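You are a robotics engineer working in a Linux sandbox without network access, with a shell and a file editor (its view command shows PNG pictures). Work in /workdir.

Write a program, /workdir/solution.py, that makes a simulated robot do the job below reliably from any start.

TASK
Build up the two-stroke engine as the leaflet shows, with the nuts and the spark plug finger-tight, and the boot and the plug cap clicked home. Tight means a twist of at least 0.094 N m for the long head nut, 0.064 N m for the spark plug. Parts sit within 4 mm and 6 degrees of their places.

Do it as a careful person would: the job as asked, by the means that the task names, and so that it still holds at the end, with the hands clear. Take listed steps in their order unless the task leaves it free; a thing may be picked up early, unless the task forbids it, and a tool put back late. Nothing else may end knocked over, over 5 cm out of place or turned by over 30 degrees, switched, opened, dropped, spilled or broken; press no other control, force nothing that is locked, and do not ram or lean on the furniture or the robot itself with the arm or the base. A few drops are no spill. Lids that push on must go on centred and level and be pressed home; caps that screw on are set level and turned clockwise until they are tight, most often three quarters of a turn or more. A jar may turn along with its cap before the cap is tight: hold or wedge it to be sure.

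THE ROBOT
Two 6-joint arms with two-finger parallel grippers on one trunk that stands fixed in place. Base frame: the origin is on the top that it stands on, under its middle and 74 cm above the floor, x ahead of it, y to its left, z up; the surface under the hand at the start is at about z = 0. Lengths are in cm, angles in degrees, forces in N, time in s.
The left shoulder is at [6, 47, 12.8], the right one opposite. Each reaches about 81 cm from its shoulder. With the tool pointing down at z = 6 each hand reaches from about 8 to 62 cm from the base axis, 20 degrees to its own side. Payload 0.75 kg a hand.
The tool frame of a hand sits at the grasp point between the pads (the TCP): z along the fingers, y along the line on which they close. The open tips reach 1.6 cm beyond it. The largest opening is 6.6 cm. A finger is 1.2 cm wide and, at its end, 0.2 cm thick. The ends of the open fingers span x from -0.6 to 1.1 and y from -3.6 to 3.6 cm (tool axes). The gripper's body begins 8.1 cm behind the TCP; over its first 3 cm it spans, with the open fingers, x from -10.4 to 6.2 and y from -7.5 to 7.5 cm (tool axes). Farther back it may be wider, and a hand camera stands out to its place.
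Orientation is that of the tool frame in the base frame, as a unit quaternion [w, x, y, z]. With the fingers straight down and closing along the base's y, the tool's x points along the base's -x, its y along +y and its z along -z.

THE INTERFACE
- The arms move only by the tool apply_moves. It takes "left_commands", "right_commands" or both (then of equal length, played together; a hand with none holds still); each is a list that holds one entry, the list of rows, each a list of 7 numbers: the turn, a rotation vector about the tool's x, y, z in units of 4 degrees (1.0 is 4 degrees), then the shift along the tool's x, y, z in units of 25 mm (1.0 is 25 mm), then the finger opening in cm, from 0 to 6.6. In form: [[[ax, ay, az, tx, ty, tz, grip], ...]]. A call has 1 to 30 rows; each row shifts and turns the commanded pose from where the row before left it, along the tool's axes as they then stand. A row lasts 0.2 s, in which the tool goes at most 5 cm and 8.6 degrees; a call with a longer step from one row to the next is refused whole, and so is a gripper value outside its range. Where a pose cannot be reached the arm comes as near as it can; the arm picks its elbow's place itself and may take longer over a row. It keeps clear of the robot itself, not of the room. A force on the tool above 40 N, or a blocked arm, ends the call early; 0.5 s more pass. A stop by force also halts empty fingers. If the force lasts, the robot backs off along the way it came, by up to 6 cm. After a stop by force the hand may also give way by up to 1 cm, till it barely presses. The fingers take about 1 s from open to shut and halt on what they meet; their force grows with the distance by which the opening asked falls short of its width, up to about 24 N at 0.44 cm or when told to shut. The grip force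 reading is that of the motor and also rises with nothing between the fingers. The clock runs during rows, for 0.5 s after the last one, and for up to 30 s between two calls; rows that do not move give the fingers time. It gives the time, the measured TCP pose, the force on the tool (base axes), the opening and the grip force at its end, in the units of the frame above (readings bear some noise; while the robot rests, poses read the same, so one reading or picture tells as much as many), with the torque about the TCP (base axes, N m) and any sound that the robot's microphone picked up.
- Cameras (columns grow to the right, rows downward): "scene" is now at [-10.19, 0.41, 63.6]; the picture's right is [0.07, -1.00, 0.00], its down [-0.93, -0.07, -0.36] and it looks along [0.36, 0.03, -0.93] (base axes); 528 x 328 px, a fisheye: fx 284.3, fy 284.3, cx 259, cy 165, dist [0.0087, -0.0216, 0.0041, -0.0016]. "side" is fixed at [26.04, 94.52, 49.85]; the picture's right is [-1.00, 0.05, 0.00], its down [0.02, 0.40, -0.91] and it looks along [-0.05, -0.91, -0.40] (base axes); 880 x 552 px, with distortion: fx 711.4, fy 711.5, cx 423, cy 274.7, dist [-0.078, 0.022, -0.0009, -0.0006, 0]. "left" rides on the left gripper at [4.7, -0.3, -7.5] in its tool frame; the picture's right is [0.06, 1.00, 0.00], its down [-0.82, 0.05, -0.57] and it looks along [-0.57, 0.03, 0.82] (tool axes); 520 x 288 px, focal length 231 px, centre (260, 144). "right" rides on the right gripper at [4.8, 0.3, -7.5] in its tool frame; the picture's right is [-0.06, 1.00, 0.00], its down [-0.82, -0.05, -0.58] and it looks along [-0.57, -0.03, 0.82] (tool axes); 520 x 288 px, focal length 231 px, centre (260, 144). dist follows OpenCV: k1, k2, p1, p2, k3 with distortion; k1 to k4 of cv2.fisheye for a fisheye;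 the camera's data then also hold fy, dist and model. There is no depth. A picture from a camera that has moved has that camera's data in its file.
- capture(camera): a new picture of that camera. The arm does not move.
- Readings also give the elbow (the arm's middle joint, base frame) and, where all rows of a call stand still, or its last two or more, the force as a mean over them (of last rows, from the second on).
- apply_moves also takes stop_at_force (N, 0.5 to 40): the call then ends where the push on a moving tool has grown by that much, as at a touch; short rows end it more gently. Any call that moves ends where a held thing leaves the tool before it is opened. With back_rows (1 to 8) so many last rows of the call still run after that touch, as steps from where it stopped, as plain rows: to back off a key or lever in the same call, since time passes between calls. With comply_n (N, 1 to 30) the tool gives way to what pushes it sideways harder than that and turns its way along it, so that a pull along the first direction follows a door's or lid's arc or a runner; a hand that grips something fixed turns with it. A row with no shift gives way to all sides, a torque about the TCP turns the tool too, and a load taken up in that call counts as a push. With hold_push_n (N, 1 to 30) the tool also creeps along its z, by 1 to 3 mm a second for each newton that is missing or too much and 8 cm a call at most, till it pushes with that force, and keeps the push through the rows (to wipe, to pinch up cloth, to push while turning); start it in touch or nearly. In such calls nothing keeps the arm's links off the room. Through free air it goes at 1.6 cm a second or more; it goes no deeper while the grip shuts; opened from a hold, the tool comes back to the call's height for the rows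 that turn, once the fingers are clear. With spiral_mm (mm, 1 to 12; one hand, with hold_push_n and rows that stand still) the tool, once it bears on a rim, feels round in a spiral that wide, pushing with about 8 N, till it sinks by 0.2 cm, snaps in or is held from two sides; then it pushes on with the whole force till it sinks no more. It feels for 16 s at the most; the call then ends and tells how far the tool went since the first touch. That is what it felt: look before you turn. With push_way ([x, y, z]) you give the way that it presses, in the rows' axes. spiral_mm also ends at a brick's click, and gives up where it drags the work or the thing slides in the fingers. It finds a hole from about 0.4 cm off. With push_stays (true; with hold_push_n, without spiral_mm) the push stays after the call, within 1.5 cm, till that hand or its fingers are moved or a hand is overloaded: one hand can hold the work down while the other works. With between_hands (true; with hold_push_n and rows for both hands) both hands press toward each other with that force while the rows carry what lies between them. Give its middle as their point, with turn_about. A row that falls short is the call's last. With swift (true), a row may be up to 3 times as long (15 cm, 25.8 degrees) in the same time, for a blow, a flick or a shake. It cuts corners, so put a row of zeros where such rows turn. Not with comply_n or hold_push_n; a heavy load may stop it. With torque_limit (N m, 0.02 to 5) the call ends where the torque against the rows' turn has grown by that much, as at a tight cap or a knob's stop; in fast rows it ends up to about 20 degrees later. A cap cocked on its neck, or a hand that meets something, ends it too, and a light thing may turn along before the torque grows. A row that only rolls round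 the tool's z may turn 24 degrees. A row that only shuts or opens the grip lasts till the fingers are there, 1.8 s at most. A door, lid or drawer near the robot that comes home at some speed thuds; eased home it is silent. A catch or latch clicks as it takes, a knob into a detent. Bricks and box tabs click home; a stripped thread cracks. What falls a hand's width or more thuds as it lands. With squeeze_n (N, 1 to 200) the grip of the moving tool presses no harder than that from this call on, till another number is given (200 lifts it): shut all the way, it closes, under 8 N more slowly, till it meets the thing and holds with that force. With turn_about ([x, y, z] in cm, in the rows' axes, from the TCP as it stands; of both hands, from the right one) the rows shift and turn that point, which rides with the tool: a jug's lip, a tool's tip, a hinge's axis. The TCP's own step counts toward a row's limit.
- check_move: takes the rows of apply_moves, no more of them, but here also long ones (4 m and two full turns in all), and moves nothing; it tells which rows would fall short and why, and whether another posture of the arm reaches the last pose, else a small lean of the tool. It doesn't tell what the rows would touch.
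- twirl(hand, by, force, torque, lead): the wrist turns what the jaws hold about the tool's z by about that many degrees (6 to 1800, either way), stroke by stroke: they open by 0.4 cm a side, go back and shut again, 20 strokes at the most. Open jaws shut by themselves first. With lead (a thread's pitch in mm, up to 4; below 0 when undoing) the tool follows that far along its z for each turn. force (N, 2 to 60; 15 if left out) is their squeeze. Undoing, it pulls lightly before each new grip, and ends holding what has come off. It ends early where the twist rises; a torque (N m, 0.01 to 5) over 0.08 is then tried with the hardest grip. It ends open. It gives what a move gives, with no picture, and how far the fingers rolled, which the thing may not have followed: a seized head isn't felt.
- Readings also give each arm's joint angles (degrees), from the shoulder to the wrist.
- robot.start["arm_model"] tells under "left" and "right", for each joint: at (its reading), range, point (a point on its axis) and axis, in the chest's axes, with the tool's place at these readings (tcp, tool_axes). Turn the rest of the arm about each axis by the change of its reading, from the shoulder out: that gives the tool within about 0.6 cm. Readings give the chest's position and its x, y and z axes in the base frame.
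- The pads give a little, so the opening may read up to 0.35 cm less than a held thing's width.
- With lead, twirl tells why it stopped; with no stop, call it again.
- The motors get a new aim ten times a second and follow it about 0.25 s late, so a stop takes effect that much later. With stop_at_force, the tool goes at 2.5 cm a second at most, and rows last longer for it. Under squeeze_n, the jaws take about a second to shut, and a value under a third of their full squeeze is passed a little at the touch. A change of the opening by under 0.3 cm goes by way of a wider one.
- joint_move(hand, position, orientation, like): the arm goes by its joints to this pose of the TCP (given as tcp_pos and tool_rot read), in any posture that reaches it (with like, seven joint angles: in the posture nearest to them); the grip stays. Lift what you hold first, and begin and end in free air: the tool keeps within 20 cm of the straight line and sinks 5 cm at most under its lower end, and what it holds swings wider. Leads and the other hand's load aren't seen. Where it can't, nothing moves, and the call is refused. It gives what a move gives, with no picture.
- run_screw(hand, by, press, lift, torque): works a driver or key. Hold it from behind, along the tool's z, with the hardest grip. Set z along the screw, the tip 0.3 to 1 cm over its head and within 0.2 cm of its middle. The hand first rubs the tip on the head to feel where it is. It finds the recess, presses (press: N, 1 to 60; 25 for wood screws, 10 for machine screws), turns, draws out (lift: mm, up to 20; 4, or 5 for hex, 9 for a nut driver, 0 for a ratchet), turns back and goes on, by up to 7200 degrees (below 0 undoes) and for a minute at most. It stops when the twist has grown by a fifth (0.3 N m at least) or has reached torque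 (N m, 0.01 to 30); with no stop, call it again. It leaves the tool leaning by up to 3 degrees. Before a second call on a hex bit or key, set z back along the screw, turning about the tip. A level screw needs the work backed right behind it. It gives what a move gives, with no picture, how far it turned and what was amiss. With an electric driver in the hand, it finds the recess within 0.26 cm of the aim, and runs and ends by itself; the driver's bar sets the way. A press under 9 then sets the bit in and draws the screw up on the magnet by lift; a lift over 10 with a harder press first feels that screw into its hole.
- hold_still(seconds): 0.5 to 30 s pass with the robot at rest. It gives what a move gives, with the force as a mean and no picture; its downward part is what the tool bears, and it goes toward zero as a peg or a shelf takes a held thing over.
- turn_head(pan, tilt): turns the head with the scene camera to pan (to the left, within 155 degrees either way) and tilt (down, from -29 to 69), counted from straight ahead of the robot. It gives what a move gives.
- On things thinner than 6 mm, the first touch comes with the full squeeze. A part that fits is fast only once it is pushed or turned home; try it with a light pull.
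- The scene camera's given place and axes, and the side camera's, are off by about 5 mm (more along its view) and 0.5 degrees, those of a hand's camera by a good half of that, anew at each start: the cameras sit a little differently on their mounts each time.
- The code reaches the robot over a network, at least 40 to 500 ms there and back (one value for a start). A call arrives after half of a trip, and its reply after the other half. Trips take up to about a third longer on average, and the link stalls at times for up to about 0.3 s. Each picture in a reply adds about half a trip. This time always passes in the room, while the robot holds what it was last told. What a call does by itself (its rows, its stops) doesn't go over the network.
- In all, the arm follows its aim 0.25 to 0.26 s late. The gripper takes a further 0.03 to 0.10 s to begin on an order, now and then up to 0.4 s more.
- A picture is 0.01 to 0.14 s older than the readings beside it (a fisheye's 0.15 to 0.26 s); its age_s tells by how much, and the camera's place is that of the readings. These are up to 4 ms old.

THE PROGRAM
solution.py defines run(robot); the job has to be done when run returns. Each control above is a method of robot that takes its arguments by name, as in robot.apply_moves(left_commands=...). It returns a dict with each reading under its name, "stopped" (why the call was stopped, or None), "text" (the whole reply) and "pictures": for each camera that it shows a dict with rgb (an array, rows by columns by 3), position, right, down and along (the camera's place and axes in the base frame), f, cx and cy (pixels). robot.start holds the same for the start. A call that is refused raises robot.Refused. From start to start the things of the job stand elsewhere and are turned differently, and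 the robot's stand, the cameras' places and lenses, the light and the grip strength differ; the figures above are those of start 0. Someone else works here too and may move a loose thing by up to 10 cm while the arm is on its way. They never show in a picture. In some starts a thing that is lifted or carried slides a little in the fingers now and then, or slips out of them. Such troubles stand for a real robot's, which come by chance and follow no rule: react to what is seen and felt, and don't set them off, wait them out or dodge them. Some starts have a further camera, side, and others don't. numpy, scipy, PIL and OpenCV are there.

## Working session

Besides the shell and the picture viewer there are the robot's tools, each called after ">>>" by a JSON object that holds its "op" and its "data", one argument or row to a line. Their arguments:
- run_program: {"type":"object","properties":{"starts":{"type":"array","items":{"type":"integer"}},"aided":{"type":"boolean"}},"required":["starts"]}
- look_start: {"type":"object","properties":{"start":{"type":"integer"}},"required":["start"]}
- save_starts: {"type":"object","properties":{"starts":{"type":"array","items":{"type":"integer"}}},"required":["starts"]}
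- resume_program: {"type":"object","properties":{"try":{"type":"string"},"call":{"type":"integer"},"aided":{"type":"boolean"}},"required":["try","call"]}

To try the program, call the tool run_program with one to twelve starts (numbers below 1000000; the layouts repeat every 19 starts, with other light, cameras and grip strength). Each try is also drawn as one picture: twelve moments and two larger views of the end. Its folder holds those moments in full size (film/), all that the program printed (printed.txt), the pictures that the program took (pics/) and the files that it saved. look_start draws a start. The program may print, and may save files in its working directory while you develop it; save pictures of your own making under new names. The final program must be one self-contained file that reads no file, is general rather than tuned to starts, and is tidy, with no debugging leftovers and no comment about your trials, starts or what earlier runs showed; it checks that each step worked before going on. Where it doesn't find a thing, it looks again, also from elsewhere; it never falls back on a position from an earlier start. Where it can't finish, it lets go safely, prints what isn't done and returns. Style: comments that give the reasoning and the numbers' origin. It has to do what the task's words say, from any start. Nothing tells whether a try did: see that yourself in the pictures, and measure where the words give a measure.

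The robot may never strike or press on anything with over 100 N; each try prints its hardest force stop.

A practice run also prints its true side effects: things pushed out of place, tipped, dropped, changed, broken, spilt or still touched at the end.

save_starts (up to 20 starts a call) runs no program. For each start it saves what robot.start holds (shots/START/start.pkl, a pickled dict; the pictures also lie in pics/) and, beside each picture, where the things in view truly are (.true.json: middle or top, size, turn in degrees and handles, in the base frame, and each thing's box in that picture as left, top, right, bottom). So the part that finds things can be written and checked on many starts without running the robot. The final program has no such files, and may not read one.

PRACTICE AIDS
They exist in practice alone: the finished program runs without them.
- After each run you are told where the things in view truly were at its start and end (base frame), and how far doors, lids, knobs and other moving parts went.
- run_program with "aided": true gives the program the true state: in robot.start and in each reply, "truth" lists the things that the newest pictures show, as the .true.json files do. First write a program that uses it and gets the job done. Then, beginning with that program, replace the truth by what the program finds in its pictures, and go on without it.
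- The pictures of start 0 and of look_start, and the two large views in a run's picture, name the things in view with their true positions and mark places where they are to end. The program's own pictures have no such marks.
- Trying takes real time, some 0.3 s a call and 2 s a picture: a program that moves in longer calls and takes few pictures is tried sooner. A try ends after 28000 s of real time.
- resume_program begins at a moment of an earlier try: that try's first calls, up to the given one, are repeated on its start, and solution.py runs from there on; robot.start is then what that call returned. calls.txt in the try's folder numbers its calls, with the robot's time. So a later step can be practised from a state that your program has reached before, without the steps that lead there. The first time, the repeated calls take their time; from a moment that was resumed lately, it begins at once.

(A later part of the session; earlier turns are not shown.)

```bash
cd /workdir; cat src/h_hands.py dev/harness.py dev/mk.sh dev/common.py dev/x1.py dev/dv.py dev/show.py
```

```text
# ======================================================================================
# Taking hold of a part and bringing it to a place.
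# ======================================================================================

class Trouble(Exception):
    """A step did not work."""


@dataclass
class Kind:
    """How a part is gripped and mated. A grip is the height of the pinch on the part's axis, the
    part's width there and the directions (degrees about its z) in which the jaws may close."""
    grips: list
    turns: object    # the turns about its axis under which it looks the same
    entry: float     # how far above its seat it first meets what it goes onto
    play: float      # how far it may then be off sideways
    let_go: float = 0    # how far above its seat it may be let go


ROUND, HEX, TWO_WAYS = range(0, 360, 15), range(0, 360, 60), (0, 180)
KINDS = {"reed block": Kind([(2.95, 4.34, TWO_WAYS), (2.95, 4.48, (90, 270))], TWO_WAYS, 2.5, 0.15),
         "boot": Kind([(1.9, 3.2, ROUND)], ROUND, 1.3, 0.1),
         "green gasket": Kind([(0.08, 5.8, TWO_WAYS)], TWO_WAYS, 10.85, 0.11, 3),
         "barrel": Kind([(5.3, 5.8, TWO_WAYS)], (0,), 10.65, 0.07),
         "copper gasket": Kind([(0.08, 5.8, TWO_WAYS)], TWO_WAYS, 4.05, 0.11, 1),
         "head": Kind([(0.85, 5.75, TWO_WAYS)], TWO_WAYS, 3.85, 0.07),
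         "washer": Kind([(0.14, 1.49, ROUND)], ROUND, 1.05, 0.045, 0.6),
         "nut": Kind([(1.3, 1.29, range(30, 360, 60))], HEX, 0.75, 0.045),
         "spark plug": Kind([(2.2, 1.58, range(30, 360, 60))], HEX, 1.1, 0.08),
         "plug cap": Kind([(3.2, 1.84, ROUND)], ROUND, 3.5, 0.08)}
PINCH = np.array([0.38, 0, 1.2])    # the middle of the pads' tips, in the tool's frame


def grip_pose(height, closing, lean):
    """The tool in a part's frame. With a lean of 30 degrees the camera looks along the part's axis."""
    return pose(height * Z, turn((closing - 90) * Z) @ turn(lean * Y) @ DOWN) @ pose(-PINCH)


def raised(T, height):
    return pose(height * Z) @ T


def backed(T, distance):
    """The tool drawn back half upward and half along its fingers."""
    return pose(distance * unit(Z - T[:3, 2])) @ T


@dataclass
class Plan:
    arm: Arm
    grip: np.ndarray     # the tool in the part's frame
    width: float
    opening: float
    turn: float          # which of the part's like turns it gets at the goal


def plan_move(scene, part, goal, entry):
    """The best grip that an arm can take on the part where it lies and keep as far as goal."""
    kind, options = KINDS[part.name], []
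    grips = [(grip_pose(height, closing, lean), width, lean) for height, width, ways in kind.grips
             for closing in ways for lean in range(-60, 61, 5)]
    G, leans = np.array([g[0] for g in grips]), np.array([g[2] for g in grips])
    for arm in scene.arms:
        picks = part.T @ G
        at_pick = np.minimum(leeway(arm.joints(picks)), leeway(arm.joints([backed(T, 4) for T in picks])))
        for yaw in kind.turns:
            ends = goal @ pose(R=turn(yaw * Z)) @ G
            room = np.min([at_pick, *(leeway(arm.joints(raised(ends, h))) for h in (0, entry + 1.5))], 0)
            cost = np.abs(leans - 25) / 10 + 8 / np.clip(room, 0.1, 20)
            options += [(cost[i], arm, i, yaw) for i in np.nonzero(room > 1)[0]]
    rooms = {arm: Room(scene, arm, [part]) for arm in scene.arms}
    own = {arm: Room(scene, arm) for arm in scene.arms}

    @functools.cache
    def pick_gap(arm, i):
        T, width = part.T @ G[i], grips[i][1]
        q = arm.joints([backed(T, d) for d in (0, 1, 2, 4)] + [raised(T, 2), raised(T, 4)])
        return max((min(rooms[arm].clearance(q, opening, enough=0.6).min(), own[arm].clearance(q[:3], opening, enough=0.6).min() + 0.3), opening)
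                   for opening in np.minimum([width + 1.0, width + 2.4], WIDE))
    best, least = None, np.inf
    for cost, arm, i, yaw in sorted(options, key=lambda option: option[0]):
        if cost >= least:
            break
        gap, opening = pick_gap(arm, i)
        if gap > 0.05 and cost + 8 * (0.6 - gap) < least:
            T = goal @ pose(R=turn(yaw * Z)) @ G[i]
            q = arm.joints([raised(T, h) for h in np.linspace(kind.let_go, entry + 1.5, 5)])
            gap = min(gap, rooms[arm].clearance(q, min(grips[i][1] + 0.6, WIDE), enough=0.6).min() + 0.2)
            if gap > 0.05 and cost + 8 * (0.6 - gap) < least:
                best, least = Plan(arm, G[i], grips[i][1], opening, yaw), cost + 8 * (0.6 - gap)
    return best

# ---------------- development harness ----------------
import pickle, time, io, os
np.set_printoptions(suppress=True,linewidth=200,precision=2)
def _named():
    N={'CRANKCASE':CRANKCASE,'BENCH':BENCH,'LEAFLET':LEAFLET,'F-1':FINGERS[-1],'F1':FINGERS[1],'MAST':MAST,'ARM_BASE':ARM_BASE}; N.update(SHAPES)
    N.update({'class '+k:v for k,v in globals().items() if isinstance(v,type) and v.__module__==Scene.__module__ and k not in('Spy',)})
    N.update({'kind '+k:v for k,v in globals().get('KINDS',{}).items()})
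    return N
def save(obj,f):
    ids={id(v):k for k,v in _named().items()}
    class P(pickle.Pickler):
        def persistent_id(s,o): return 'robot' if isinstance(o,Spy) else ids.get(id(o))
    with open(f,'wb') as h: P(h,2).dump(obj)
def load(f,robot=None):
    N=_named(); N['robot']=robot
    class U(pickle.Unpickler):
        def persistent_load(s,k): return N[k]
    return U(open(f,'rb')).load()
class Spy:
    def __init__(s,r): s.r=r; s.start=r.start; s.Refused=r.Refused; s.n=0; s.clock=0; s.truth=None; s.t0=time.time(); s.log=open('replies.txt','w')
    def __getattr__(s,k):
        f=getattr(s.r,k)
        def g(**a):
            s.n+=1; r=f(**a); s.clock=r.get('clock',s.clock); s.truth=r.get('truth',s.truth); s.last=r
            if k!='capture':
                side=[h for h in('left','right') if h+'_commands' in a or a.get('hand')==h]
                lines=[l for l in r['text'].split('\n') if not l.startswith(('left_','right_','chest','head pan','clock','truth')) or any(l.startswith(h) for h in side)]
                s.log.write(f'{s.n} {k} t={s.clock} '+' | '.join(lines)[:900]+'\n'); s.log.flush()
                odd=[l for l in lines if not l.startswith(('left_','right_'))]
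                if odd: print(f'   [{s.n}]',' | '.join(odd)[:260])
            return r
        return g
SPY=[None]; NPIC=[0]
def say(*a): print(f'[{SPY[0].n} {SPY[0].clock:.0f}s]',*a,flush=True)
_study=Scene.study
def _study2(self,view,arm,*a,**k):
    if SPY[0] is None: return _study(self,view,arm,*a,**k)
    os.makedirs('dbg',exist_ok=True); n=SPY[0].n; save((self,arm,a,k,{x:view.__dict__[x] for x in('rgb','f','centre','fisheye','T')}),f'dbg/pre{n}.pkl')
    _study(self,view,arm,*a,**k)
    C=inv(view.T); save(dict(items=[(t.shape,C@t.T) for t in self.things]+view.fingers,scores={t.name:s for t,s in view.scores.items() if s is not None},truth=SPY[0].truth),f'dbg/post{n}.pkl')
Scene.study=_study2
def checkpoint(obj,label): save(obj,f'ck_{label}.pkl'); say('checkpoint',label)
def true_of(name,near=None):
    T=[t for t in SPY[0].truth or [] if name in t['name']]
    if near is not None: T=sorted(T,key=lambda t:np.linalg.norm(np.array(t['centre'])-near))[:1]
    return [(t['centre'],t['yaw'],t['tilt']) for t in T]
#!/bin/bash
# mk.sh experiment.py : development build
cd /workdir; cat src/[a-z]_*.py dev/harness.py "$@" > solution.py; python -m py_compile solution.py && wc -l solution.py
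NAMES={'green base gasket':'green gasket','copper head gasket':'copper gasket','finned cylinder barrel':'barrel','cylinder head':'head','thick head washer':'washer','reed valve block':'reed block','long head nut':'nut','spark plug':'spark plug','red plug cap':'plug cap','rubber inlet boot':'boot'}
def from_truth(S,n):
    import json,glob
    T={}
    for f in glob.glob(f'/workdir/shots/{n}/pics/*.true.json'):
        for t in json.load(open(f))['things']: T[t['name'],tuple(t['centre'])]=t
    T=list(T.values()); g=[t for t in T if t['name'].startswith('green')][0]['centre']; E=pose((g[0]+6,g[1]-30,0))
    S.bench=S.add('bench',BENCH,E,spread(.1,.01,.01,.1)); S.crankcase=S.add('crankcase',CRANKCASE,E,spread(.1,.05,.02,.1))
    lx=[20.16,20.75,20.25,19.45,20.32,18.5,19.6,20.15,19.71,20.87,20.88,19.99,19.39,20.32,20.62,20.6,20.2,19.55,21.18]; ly=[-3.62,-1.67,-6.31,-4.3,0.01,7.27,-0.85,-2.06,-4.44,-2.21,-0.5,-8.46,2.89,-0.02,-2.01,3.53,-0.02,-1.57,-2.39]
    S.add('leaflet',LEAFLET,E@pose((lx[n],ly[n],0)),spread(.5,.1,.05,1))
    for i in range(4): S.add('washer',SHAPES['washer'],E@pose((-7.5,-17.5-5*i,1.8)),spread(.1,.5,.03,1))
    for t in T:
        if t['name'] in NAMES and 'washer' not in t['name']:
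            k=NAMES[t['name']]; sh=SHAPES[k]; R=turn((t['yaw']+90+(30 if k in('nut',) else 0))*Z)
            S.add(k,sh,pose(t['centre'],R)@pose(-sh.middle),spread(.1,.5+t['tilt'],.05+.02*t['tilt'],20 if k in('nut','spark plug') else 1))
def layout_of(robot):
    best=[]
    for n in range(19):
        s=pickle.load(open(f'/workdir/shots/{n}/start.pkl','rb')); best.append(np.abs(s['pictures']['scene']['rgb'].astype(int)-robot.start['pictures']['scene']['rgb']).mean())
    return int(np.argmin(best))
def looking(target,az,tilt,dist):
    R=turn(az*Z)@turn(-tilt*Y)@DOWN; a=np.radians(26); d=R@np.array([-np.sin(a),0,np.cos(a)])
    return pose(np.array(target)-d*dist-R@np.array([4.75,0,-7.5]),R)
def park(S,arm): return S.go(arm,arm.joints(pose((24,arm.shoulder[1]*1.05,30),DOWN)))
def calibrate(S):
    for arm in S.arms: park(S,arm)
    for arm in S.arms:
        c=place(S.bench.T,(0,0,8)); az=np.degrees(np.arctan2(*(c-arm.shoulder)[1::-1])); sg=np.sign(az)
        for k,(da,tilt,dist) in enumerate(((0,10,34),(35,0,32),(-35,10,30),(-140,-25,32),(10,35,26))):
            q=arm.joints(looking(c,az+sg*da,tilt,dist))
            if leeway(q)>0 and Room(S,arm).clearance(q[None],6.6,enough=5)[0]>2 and S.go(arm,q):
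                say('miss',q-arm.q,'sag',arm.sag,'fr',arm.friction); v=S.look(arm,fingers=True); say({t.name:round(s,2) for t,s in v.scores.items() if s is not None and t.shape.radius>6})
            else: say('skip',k,q)
        say(arm.errors.value,arm.base.value[:3,3],arm.mount.value[:3,3]); park(S,arm)
    S.margin=1.5
def pick(S,part,plan):
    arm=plan.arm; arm.jaws(plan.opening)
    if not S.go(arm,arm.joints(backed(part.T@plan.grip,4))): raise Trouble('no way')
    for d in (4,1.8):
        if d<4: arm.line(backed(part.T@plan.grip,d))
        v=S.look(arm,[part]); say('hover',d,part.name,v.scores.get(part),part.middle,true_of(part.name.split()[-1] if 'gasket' not in part.name and 'plug' not in part.name and 'reed' not in part.name else part.name.split()[0] if 'cap' not in part.name else 'cap',part.middle),np.sqrt(np.diag(part.covariance)))
    arm.line(part.T@plan.grip,.5); say('line miss',offset(part.T@plan.grip@pose(PINCH),arm.tool()@pose(PINCH)))
    say('settled',arm.settle(part.T@plan.grip,PINCH,(.04,.04,.06,.7,.7,.7)))
    arm.jaws(0); arm.send([arm.aim]*3); say('width',arm.width,arm.reply[arm.side+'_grasp_force'],'of',plan.width)
    T=inv(arm.tool())@part.T; F=T@plan.grip@pose(PINCH); R=swing(F[:3,1],Y)
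    T=pose(F[:3,3]*(1,0,1),R)@pose(-F[:3,3])@T
    part.reset(T,np.diag([.08,.03,.08,.8,1.5,.8])**2); part.hand=arm; arm.load=part
    arm.line(raised(arm.tool(),3),.5); v=S.look(arm); say('in hand',v.scores.get(part),offset(part.value@plan.grip@pose(PINCH),T@plan.grip@pose(PINCH)),np.sqrt(np.diag(part.covariance)))
def find(S,name): return [t for t in S.things if t.name==name and not t.built_in][0]
def release(S,arm,part,T,opening):
    arm.jaws(opening); arm.send([arm.aim]*2); part.hand=arm.load=None; part.reset(T,spread(.06,.5,.05,1.)); part.built_in=True
    arm.line(backed(arm.tool(),4),.7); arm.jaws(WIDE) if Room(S,arm).clearance(arm.q[None],WIDE)[0]>.3 else 0
    v=S.look(arm,[part]); say('released',v.scores.get(part),offset(part.T,T),[(t['name'],t['centre'],t['yaw'],t['tilt']) for t in SPY[0].truth or [] if np.linalg.norm(t['centre']-part.middle)<1.5])
def align(S,part,plan,seat,heights=(1.5,.35,.35)):
    arm,kind=plan.arm,KINDS[part.name]; goal=lambda h:raised(seat()@pose(R=turn(plan.turn*Z)),h)@inv(part.value)
    if not S.go(arm,arm.joints(goal(kind.entry+heights[0])),3): raise Trouble('no way')
    tol=(kind.play/3,kind.play/3,.1,.5,.5,.4 if len(kind.turns)<3 else 3)
    for i,h in enumerate(heights):
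        if i:
            if i==1: arm.line(goal(kind.entry+h),.5)
            e=arm.settle(goal(kind.entry+h),part.value[:3,3],tol); say('settled',e)
        part.loosen(spread(.02,.3)); v=S.look(arm); say('above',h,v.scores.get(part),v.scores.get(S.crankcase),offset(goal(kind.entry+h)@part.value,part.T),[(t['centre'],t['yaw'],t['tilt']) for t in SPY[0].truth or [] if np.linalg.norm(t['centre']-part.middle)<1.5],part.middle)
    say('settled',arm.settle(goal(kind.entry+h),part.value[:3,3],tol))
    return goal
def lower(S,part,arm,goal,heights,speed=.25,stop=.3,look=False):
    for h in heights:
        ok=arm.line(goal(h),speed,free=False); e=offset(part.T,goal(h)@part.value); say('down',round(h,2),e,'lead',arm.aim-arm.q,'F',arm.force,arm.torque,'w',arm.width)
        if look: part.loosen(spread(.05,1)); v=S.look(arm); say('   seen',v.scores.get(part),offset(part.T,goal(0)@part.value))
        if not ok or e[2]>stop: return False
    return True
def run(robot):
    robot=SPY[0]=Spy(robot); n=layout_of(robot); S=Scene(robot); from_truth(S,n); calibrate(S); checkpoint(S,'cal')
    E=lambda:S.crankcase.T
    for name,seat in (('reed block',lambda:E()@pose(np.array(INLET)-2.47*Z)),('boot',lambda:reed.T@pose(3.52*Z)),('green gasket',lambda:E()@pose(DECK*Z)),('barrel',lambda:E()@pose((DECK+.2)*Z))):
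        part=find(S,name); kind=KINDS[name]; t0=time.time(); plan=plan_move(S,part,seat(),kind.entry)
        if name=='reed block': reed=part
        if plan is None: say('no plan',name); continue
        arm=plan.arm; say(name,arm.side,'lean',angle(plan.grip[:3,2],-Z),plan.grip[2,0],plan.opening,plan.turn,time.time()-t0); park(S,S.other(arm))
        pick(S,part,plan); goal=align(S,part,plan,seat); checkpoint((S,plan),name.split()[0])
        H={'reed block':[1.5,.6,.1,-.1,-.3],'boot':[1,.7,.4,.2,0,-.2,-.4,-.6],'green gasket':[10.6,10.2,9,7,5,3],'barrel':[10.4,10,9,7,5,4,3,1.5,.5,0,-.3]}[name]
        ok=lower(S,part,arm,goal,H,stop=.3 if name!='boot' else .7); part.loosen(spread(.1,2)); v=S.look(arm); say('seen',ok,v.scores.get(part),offset(part.T,seat()@pose(R=turn(plan.turn*Z))))
        arm.follow([arm.q],free=False)
        release(S,arm,part,seat()@pose(R=turn(plan.turn*Z)),min(WIDE,plan.width+1.2)); checkpoint(S,name.split()[0]+'_done')
import sys,pickle,time,json,glob
for f in sorted(glob.glob('src/[a-z]_*.py')): exec(compile(open(f).read(),f,'exec'))
np.set_printoptions(suppress=True,linewidth=200,precision=2)
def q2R(q): return Rotation.from_quat([q[1],q[2],q[3],q[0]]).as_matrix()
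def draw(view,items,sc=1.8,crop=None,gam=.75,tag=''):
    im=(255*(view.rgb[:,:,::-1]/255.)**gam).astype(np.uint8); x0=y0=0
    if crop: x0,y0,x1,y1=crop; im=im[y0:y1,x0:x1]
    im=cv2.resize(im,None,fx=sc,fy=sc,interpolation=cv2.INTER_CUBIC)
    for j,(sh,T) in enumerate(items):
        o=Outline(view,sh,T,items[:j]+items[j+1:],limit=5000)
        for u,v in ((o.seen(T)[1]-(x0,y0)+.5)*sc-.5)[o.weight>0]:
            u,v=int(round(u)),int(round(v))
            if 0<=u and 0<=v: im[v:v+1,u:u+2]=[(255,0,255),(0,255,255),(255,255,0),(0,0,255)][j%4]
    cv2.putText(im,tag,(5,16),0,.5,(0,255,255),1)
    return im
def sheet(ims,cols,f='dev/v.png'):
    ims=list(ims)
    while len(ims)%cols: ims.append(ims[0]*0)
    cv2.imwrite(f,np.vstack([np.hstack(ims[i:i+cols]) for i in range(0,len(ims),cols)]))
class Par(dict): pass
def truth_of(n):
    T={}
    for f in glob.glob(f'shots/{n}/pics/*.true.json'):
        for t in json.load(open(f))['things']: T[t['name'],tuple(t['centre'])]=t
    return list(T.values())
def engine_of(T):
    for k,d in(('crankcase',(0,0)),('green',(6,-30)),('copper',(-5.5,-30))):
        for t in T:
            if t['name'].startswith(k): return pose((t['centre'][0]+d[0],t['centre'][1]+d[1],0))
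# show.py run n1,n2,.. [scale cols x0 y0 x1 y1] ; prefix n with r for the raw picture
exec(open('dev/dv.py').read()); exec(open('dev/harness.py').read())
def view_of(d):
    T=d['T']; p=dict(rgb=d['rgb'],f=d['f'][0],fy=d['f'][1],cx=d['centre'][0]+.5,cy=d['centre'][1]+.5,position=T[:3,3],right=T[:3,0],down=T[:3,1],along=T[:3,2])
    if d['fisheye'] is not None: p.update(model='fisheye',dist=d['fisheye'])
    return View(p)
if __name__=='__main__' and len(sys.argv)>2:
    run=sys.argv[1]; sc=float(sys.argv[3]) if len(sys.argv)>3 else 1.3; cols=int(sys.argv[4]) if len(sys.argv)>4 else 3; crop=list(map(int,sys.argv[5:9])) or None
    have=sorted(int(f.split('post')[1][:-4]) for f in glob.glob(f'runs/{run}/dbg/post*')); idx=[]
    for t in sys.argv[2].split(','):
        raw=t[0]=='r'; t=t.lstrip('r'); a,b=(t.split('-')*2)[:2]; idx+=[(n,raw) for n in have if int(a)<=n<=int(b)]
    ims=[]
    for n,raw in idx:
        v=view_of(load(f'runs/{run}/dbg/pre{n}.pkl')[4]); d=load(f'runs/{run}/dbg/post{n}.pkl')
        ims.append(draw(v,[] if raw else d['items'],sc,crop or (0,0,520,288),tag=str(n)))
        if not raw: print(n,{k:round(s,2) for k,s in d['scores'].items() })
    sheet(ims,cols)
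```

```bash
cd /workdir; dev/mk.sh dev/common.py dev/x1.py
```

```text
1182 solution.py
```

>>> {"op": "run_program", "data": {
  "starts": [2,5,12],
  "aided": true
}}

```text
start 2: the program ran to its end; ended at 473 s after 229 calls; force stops 0; side effects: none; picture: runs/006_start2/film.png
truly, at the start (base frame, cm): green base gasket middle [13.5, 31.5, 2.0], turned -90.0 degrees; finned cylinder barrel middle [31.8, 1.0, 4.2], turned 90.0 degrees; copper head gasket middle [25.0, 31.5, 2.0], turned -90.0 degrees; cylinder head middle [33.2, -24.0, 2.3], turned 99.0 degrees; thick head washer middle [12.0, -16.0, 2.0], turned -90.0 degrees; thick head washer middle [12.0, -21.0, 2.0], turned -90.0 degrees; thick head washer middle [12.0, -26.0, 2.0], turned -90.0 degrees; thick head washer middle [12.0, -31.0, 2.0], turned -90.0 degrees; reed valve block middle [31.9, 17.4, 3.3], turned -40.0 degrees; long head nut middle [10.1, 1.3, 2.1], turned 109.0 degrees; long head nut middle [5.8, -15.6, 1.2], turned -135.0 degrees; long head nut middle [9.0, -29.0, 2.1], turned 91.0 degrees; long head nut middle [3.8, -22.8, 1.2], turned -103.0 degrees; spark plug middle [28.8, -10.3, 4.3], turned 73.0 degrees; red plug cap middle [21.0, -31.9, 3.6], turned -34.0 degrees; rubber inlet boot middle [22.7, 16.5, 2.5], turned 124.0 degrees
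truly, at the end (base frame, cm): green base gasket middle [19.5, 1.5, 11.4], turned 88.0 degrees; finned cylinder barrel middle [19.4, 0.8, 14.7], turned -90.0 degrees; copper head gasket middle [25.0, 31.5, 2.0], turned -90.0 degrees; cylinder head middle [33.2, -24.0, 2.3], turned 99.0 degrees; thick head washer middle [12.0, -16.0, 2.0], turned -90.0 degrees; thick head washer middle [12.0, -21.0, 2.0], turned -90.0 degrees; thick head washer middle [12.0, -26.0, 2.0], turned -90.0 degrees; thick head washer middle [12.0, -31.0, 2.0], turned -90.0 degrees; reed valve block middle [19.6, 9.8, 8.7], turned -90.0 degrees; long head nut middle [10.1, 1.3, 2.1], turned 109.0 degrees; long head nut middle [5.8, -15.6, 1.2], turned -135.0 degrees; long head nut middle [9.0, -29.0, 2.1], turned 91.0 degrees; long head nut middle [3.8, -22.8, 1.2], turned -103.0 degrees; spark plug middle [28.8, -10.3, 4.3], turned 73.0 degrees; red plug cap middle [21.0, -31.9, 3.6], turned -34.0 degrees; rubber inlet boot middle [19.6, 9.8, 11.5], turned -92.0 degrees
5s] down 9 [ 0.01  0.05 -0.07  0.27 -0.   -0.15] lead [ 0.08 -1.65 -0.79 -0.15 -0.06 -0.03] F [-0.6  2.1 -7.1] [-0.08  0.06 -0.06] w 5.76
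   [215] left joints allow a turn about the tool's z of: [340.0, -10.0]
[215 449s] down 7 [-0.   -0.12 -0.3   0.22  0.1   0.04] lead [ 0.09 -1.9  -0.84 -0.05  0.27  0.2 ] F [  5.1 -13.8   1.4] [ 0.09  0.05 -0.02] w 5.76
   [216] left joints allow a turn about the tool's z of: [340.0, -10.0]
[216 452s] down 5 [-0.04 -0.09 -0.09  0.02  0.07 -0.18] lead [ 0.11 -1.71 -0.76 -0.    0.17 -0.02] F [  2.1 -10.9   0.2] [ 0.13  0.08 -0.05] w 5.76
   [217] left joints allow a turn about the tool's z of: [330.0, -10.0]
[217 454s] down 4 [-0.01 -0.08 -0.29  0.15  0.2  -0.04] lead [ 0.02 -1.83 -0.96  0.08  0.33  0.03] F [  3.6 -13.1  -0.5] [ 0.1   0.02 -0.01] w 5.76
   [218] left joints allow a turn about the tool's z of: [330.0, -10.0]
[218 456s] down 3 [-0.05 -0.04 -0.32  0.34  0.21  0.05] lead [ 0.08 -1.93 -0.83  0.02  0.13  0.18] F [  4.5 -14.   -1. ] [ 0.08 -0.01  0.02] w 5.76
   [219] left joints allow a turn about the tool's z of: [330.0, -10.0]
[219 459s] down 1.5 [-0.03  0.02 -0.08  0.27  0.17  0.06] lead [ 0.04 -1.75 -0.66  0.01 -0.16  0.15] F [ 0.   1.  -4.7] [-0.07 -0.08  0.01] w 5.76
   [220] left joints allow a turn about the tool's z of: [330.0, -10.0]
[220 461s] down 0.5 [ 0.03  0.    0.01  0.14 -0.01 -0.21] lead [ 0.04 -1.65 -0.65 -0.1  -0.09 -0.12] F [ 1.6 -4.1 -3.5] [-0.11  0.05 -0.03] w 5.76
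   [221] left joints allow a turn about the tool's z of: [330.0, -10.0]
[221 463s] down 0 [-0.01 -0.04  0.06  0.06 -0.04 -0.15] lead [ 0.12 -1.61 -0.61 -0.12 -0.07  0.01] F [ 1.5 -4.4 -3. ] [-0.05  0.02 -0.03] w 5.76
   [222] left joints allow a turn about the tool's z of: [330.0, -10.0]
[222 464s] down -0.3 [-0.02 -0.03  0.25 -0.03 -0.02  0.08] lead [ 0.1  -1.48 -0.46 -0.1  -0.28  0.23] F [-0.2 -1.6 -3.3] [-0.06 -0.2   0.06] w 5.76
[223 464s] seen True 0.6776394914300101 [-0.04 -0.02 -0.02 -0.39 -0.01  0.12]
   [224] left joints allow a turn about the tool's z of: [340.0, -10.0]
   [225] left joints allow a turn about the tool's z of: [340.0, -10.0]
   [226] left joints allow a turn about the tool's z of: [340.0, -10.0]
   [227] left joints allow a turn about the tool's z of: [340.0, -10.0]
   [228] left joints allow a turn about the tool's z of: [340.0, -10.0]
[229 473s] released 0.8028090126769634 [-0.04  0.03 -0.05  0.05 -0.18  0.08] [('finned cylinder barrel', [19.4, 0.8, 14.7], -90.0, 0)]
[229 473s] checkpoint barrel_done

start 5: the program ran to its end; ended at 494 s after 222 calls; force stops 0; side effects: none; picture: runs/006_start5/film.png
truly, at the start (base frame, cm): green base gasket middle [23.5, 36.5, 2.0], turned -90.0 degrees; finned cylinder barrel middle [36.0, 24.7, 4.2], turned -90.0 degrees; copper head gasket middle [35.0, 36.5, 2.0], turned -90.0 degrees; cylinder head middle [46.6, -32.7, 1.4], turned 87.0 degrees; thick head washer middle [22.0, -11.0, 2.0], turned -90.0 degrees; thick head washer middle [22.0, -16.0, 2.0], turned -90.0 degrees; thick head washer middle [22.0, -21.0, 2.0], turned -90.0 degrees; thick head washer middle [22.0, -26.0, 2.0], turned -90.0 degrees; reed valve block middle [14.2, 20.0, 2.4], turned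 128.0 degrees; long head nut middle [14.2, -21.5, 1.2], turned -141.0 degrees; long head nut middle [45.1, -19.5, 1.2], turned 103.0 degrees; long head nut middle [38.4, -0.1, 2.1], turned -134.0 degrees; long head nut middle [30.8, -33.4, 1.2], turned 84.0 degrees; spark plug middle [39.0, -24.4, 4.3], turned -152.0 degrees; red plug cap middle [31.7, -20.3, 3.6], turned -112.0 degrees; rubber inlet boot middle [10.8, -13.6, 1.6], turned 140.0 degrees
truly, at the end (base frame, cm): green base gasket middle [29.6, 6.5, 11.4], turned 90.0 degrees; finned cylinder barrel middle [29.5, 5.7, 14.7], turned -90.0 degrees; copper head gasket middle [35.0, 36.5, 2.0], turned -90.0 degrees; cylinder head middle [46.6, -32.7, 1.4], turned 87.0 degrees; thick head washer middle [22.0, -11.0, 2.0], turned -90.0 degrees; thick head washer middle [22.0, -16.0, 2.0], turned -90.0 degrees; thick head washer middle [22.0, -21.0, 2.0], turned -90.0 degrees; thick head washer middle [22.0, -26.0, 2.0], turned -90.0 degrees; reed valve block middle [28.7, 14.8, 10.0], turned 90.0 degrees; long head nut middle [14.2, -21.5, 1.2], turned -141.0 degrees; long head nut middle [45.1, -19.5, 1.2], turned 103.0 degrees; long head nut middle [38.4, -0.1, 2.1], turned -134.0 degrees; long head nut middle [30.8, -33.4, 1.2], turned 84.0 degrees; spark plug middle [39.0, -24.4, 4.3], turned -152.0 degrees; red plug cap middle [31.7, -20.3, 3.6], turned -112.0 degrees; rubber inlet boot middle [23.8, 20.9, 2.5], turned -166.0 degrees
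0.0]
[207 464s] down 9 [-0.08  0.05 -0.66  0.88  0.63 -0.05] lead [ 0.13 -1.85 -1.03 -0.16 -0.07 -0.17] F [ 3.2 -4.  -3.4] [-0.1  -0.03 -0.07] w 5.75
   [208] left joints allow a turn about the tool's z of: [320.0, -30.0]
[208 467s] down 7 [-0.03  0.1  -0.6   0.66  0.6   0.24] lead [ 0.01 -1.65 -1.24 -0.11  0.17 -0.05] F [ 2.4 -3.6 -3.9] [-0.09  0.    0.09] w 5.75
   [209] left joints allow a turn about the tool's z of: [310.0, -30.0]
[209 470s] down 5 [-0.05  0.11 -0.57  0.63  0.51  0.19] lead [ 0.05 -1.62 -1.21 -0.15  0.19 -0.07] F [ -1.4   2.1 -11.6] [-0.43 -0.08 -0.05] w 5.75
   [210] left joints allow a turn about the tool's z of: [310.0, -30.0]
[210 472s] down 4 [-0.03  0.1  -0.33  0.6   0.18 -0.09] lead [ 0.14 -1.5  -0.94 -0.37 -0.02 -0.19] F [ 3.8 -2.6 -4.5] [-0.12  0.03  0.05] w 5.75
   [211] left joints allow a turn about the tool's z of: [310.0, -30.0]
[211 474s] down 3 [-0.12  0.04 -0.34  0.21  0.31 -0.04] lead [ 0.09 -1.31 -1.3   0.03  0.37 -0.34] F [-2.3  2.4 -7.4] [-0.24 -0.11  0.07] w 5.75
   [212] left joints allow a turn about the tool's z of: [310.0, -30.0]
[212 477s] down 1.5 [ 0.05  0.   -0.12  0.19  0.06  0.09] lead [ 0.08 -1.37 -0.82 -0.24  0.16 -0.11] F [ 2.7 -1.1 -3.3] [ 0.08  0.18 -0.14] w 5.75
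   [213] left joints allow a turn about the tool's z of: [310.0, -30.0]
[213 480s] down 0.5 [-0.04  0.08 -0.23  0.46  0.31 -0.06] lead [ 0.07 -1.5  -0.77 -0.19 -0.16 -0.2 ] F [ 0.2 -1.7 -3.8] [-0.13  0.02  0.1 ] w 5.75
   [214] left joints allow a turn about the tool's z of: [310.0, -30.0]
[214 481s] down 0 [-0.02  0.05  0.    0.3   0.2   0.12] lead [ 0.08 -1.31 -0.63 -0.28 -0.25  0.06] F [ 1.5 -2.4 -1.9] [0.08 0.25 0.05] w 5.75
   [215] left joints allow a turn about the tool's z of: [310.0, -30.0]
[215 483s] down -0.3 [-0.03 -0.06  0.16 -0.09  0.18  0.16] lead [ 0.06 -1.16 -0.63 -0.02 -0.08 -0.02] F [ 2.3 -2.6 -0.5] [ 0.11  0.14 -0.01] w 5.75
[216 483s] seen True 0.7085261494364953 [ 0.   -0.11 -0.05 -0.12  0.15  0.11]
   [217] left joints allow a turn about the tool's z of: [310.0, -30.0]
   [218] left joints allow a turn about the tool's z of: [310.0, -30.0]
   [219] left joints allow a turn about the tool's z of: [310.0, -30.0]
   [220] left joints allow a turn about the tool's z of: [310.0, -30.0]
   [221] left joints allow a turn about the tool's z of: [310.0, -30.0]
[222 493s] released 0.8474743353929503 [-0.   -0.04 -0.07 -0.08  0.06  0.11] [('finned cylinder barrel', [29.5, 5.7, 14.7], -90.0, 0)]
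[222 493s] checkpoint barrel_done

start 12: the program ran to its end; ended at 462 s after 232 calls; force stops 0; side effects: none; picture: runs/006_start12/film.png
truly, at the start (base frame, cm): green base gasket middle [23.5, 31.5, 2.0], turned -90.0 degrees; finned cylinder barrel middle [42.2, 18.6, 4.2], turned -96.0 degrees; copper head gasket middle [35.0, 31.5, 2.0], turned -90.0 degrees; cylinder head middle [10.3, -18.4, 1.4], turned 104.0 degrees; thick head washer middle [22.0, -16.0, 2.0], turned -90.0 degrees; thick head washer middle [22.0, -21.0, 2.0], turned -90.0 degrees; thick head washer middle [22.0, -26.0, 2.0], turned -90.0 degrees; thick head washer middle [22.0, -31.0, 2.0], turned -90.0 degrees; reed valve block middle [12.7, 17.8, 2.4], turned 156.0 degrees; long head nut middle [20.0, -34.4, 2.1], turned -31.0 degrees; long head nut middle [47.9, -19.7, 1.2], turned -149.0 degrees; long head nut middle [18.0, -14.6, 2.1], turned 65.0 degrees; long head nut middle [36.1, -17.4, 2.1], turned -85.0 degrees; spark plug middle [42.2, 6.7, 4.3], turned 146.0 degrees; red plug cap middle [36.8, -40.0, 2.7], turned -28.0 degrees; rubber inlet boot middle [26.8, 39.0, 2.5], turned 167.0 degrees
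truly, at the end (base frame, cm): green base gasket middle [29.6, 1.4, 11.4], turned -90.0 degrees; finned cylinder barrel middle [29.5, 0.7, 14.7], turned -90.0 degrees; copper head gasket middle [35.0, 31.5, 2.0], turned -90.0 degrees; cylinder head middle [10.3, -18.4, 1.4], turned 104.0 degrees; thick head washer middle [22.0, -16.0, 2.0], turned -90.0 degrees; thick head washer middle [22.0, -21.0, 2.0], turned -90.0 degrees; thick head washer middle [22.0, -26.0, 2.0], turned -90.0 degrees; thick head washer middle [22.0, -31.0, 2.0], turned -90.0 degrees; reed valve block middle [29.5, 10.0, 8.7], turned -90.0 degrees; long head nut middle [20.0, -34.4, 2.1], turned -31.0 degrees; long head nut middle [47.9, -19.7, 1.2], turned -149.0 degrees; long head nut middle [18.0, -14.6, 2.1], turned 65.0 degrees; long head nut middle [36.1, -17.4, 2.1], turned -85.0 degrees; spark plug middle [42.2, 6.7, 4.3], turned 146.0 degrees; red plug cap middle [36.8, -40.0, 2.7], turned -28.0 degrees; rubber inlet boot middle [29.5, 10.0, 11.5], turned -90.0 degrees
: [310.0, -30.0]
[217 438s] down 9 [-0.01  0.07 -0.62  0.68  0.27  0.2 ] lead [ 0.05 -1.24 -1.32 -0.33  0.33  0.08] F [ 0.3 -0.3 -5.4] [-0.13 -0.06  0.  ] w 5.8
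   [218] left joints allow a turn about the tool's z of: [310.0, -30.0]
[218 441s] down 7 [ 0.03  0.01 -0.87  0.96  0.4   0.07] lead [ 0.06 -1.74 -0.99 -0.34  0.17  0.  ] F [ 6.5 -9.3  0.2] [0.23 0.07 0.07] w 5.8
   [219] left joints allow a turn about the tool's z of: [310.0, -30.0]
[219 443s] down 5 [ 0.05  0.06 -0.92  1.09  0.41  0.29] lead [ 0.07 -1.82 -0.91 -0.5   0.13  0.28] F [  7.8 -10.1  -0.4] [ 0.18  0.09 -0.08] w 5.8
   [220] left joints allow a turn about the tool's z of: [310.0, -30.0]
[220 445s] down 4 [-0.05  0.06 -0.84  1.06  0.66  0.21] lead [ 0.05 -1.83 -0.74 -0.26 -0.14  0.24] F [ 4.  -8.3 -0.7] [ 0.23  0.04 -0.02] w 5.8
   [221] left joints allow a turn about the tool's z of: [310.0, -30.0]
[221 446s] down 3 [-0.02  0.04 -0.84  0.86  0.49  0.21] lead [ 0.04 -1.71 -0.99 -0.26  0.23  0.14] F [  7.2 -11.3  -1.5] [0.14 0.18 0.  ] w 5.8
   [222] left joints allow a turn about the tool's z of: [310.0, -30.0]
[222 448s] down 1.5 [ 0.01  0.03 -0.53  0.46  0.45  0.05] lead [-0.11 -1.48 -0.85  0.03  0.13 -0.19] F [ 3.9 -7.  -1. ] [ 0.18  0.1  -0.05] w 5.8
   [223] left joints allow a turn about the tool's z of: [310.0, -30.0]
[223 450s] down 0.5 [ 0.03  0.08 -0.35  0.42  0.22  0.07] lead [-0.06 -1.27 -0.83 -0.18  0.08 -0.08] F [ 4.1 -6.  -0.7] [ 0.18  0.1  -0.1 ] w 5.8
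   [224] left joints allow a turn about the tool's z of: [310.0, -30.0]
[224 452s] down 0 [ 0.02  0.05 -0.12  0.2   0.14  0.04] lead [-0.08 -1.07 -0.75 -0.12  0.02 -0.13] F [ 1.6 -3.8  0. ] [ 0.29 -0.1   0.06] w 5.8
   [225] left joints allow a turn about the tool's z of: [310.0, -30.0]
[225 453s] down -0.3 [ 0.03 -0.    0.17 -0.03  0.08  0.12] lead [-0.07 -0.89 -0.52 -0.09 -0.14  0.01] F [ 3.1 -3.1  2.8] [0.32 0.02 0.02] w 5.8
[226 453s] seen True 0.7365891577714411 [-0.01 -0.05 -0.07 -0.43  0.19  0.05]
   [227] left joints allow a turn about the tool's z of: [310.0, -30.0]
   [228] left joints allow a turn about the tool's z of: [310.0, -30.0]
   [229] left joints allow a turn about the tool's z of: [310.0, -30.0]
   [230] left joints allow a turn about the tool's z of: [310.0, -30.0]
   [231] left joints allow a turn about the tool's z of: [310.0, -30.0]
[232 462s] released 0.8725269472097068 [-0.01 -0.02 -0.07 -0.36  0.05  0.03] [('finned cylinder barrel', [29.5, 0.7, 14.7], -90.0, 0)]
[232 462s] checkpoint barrel_done
```

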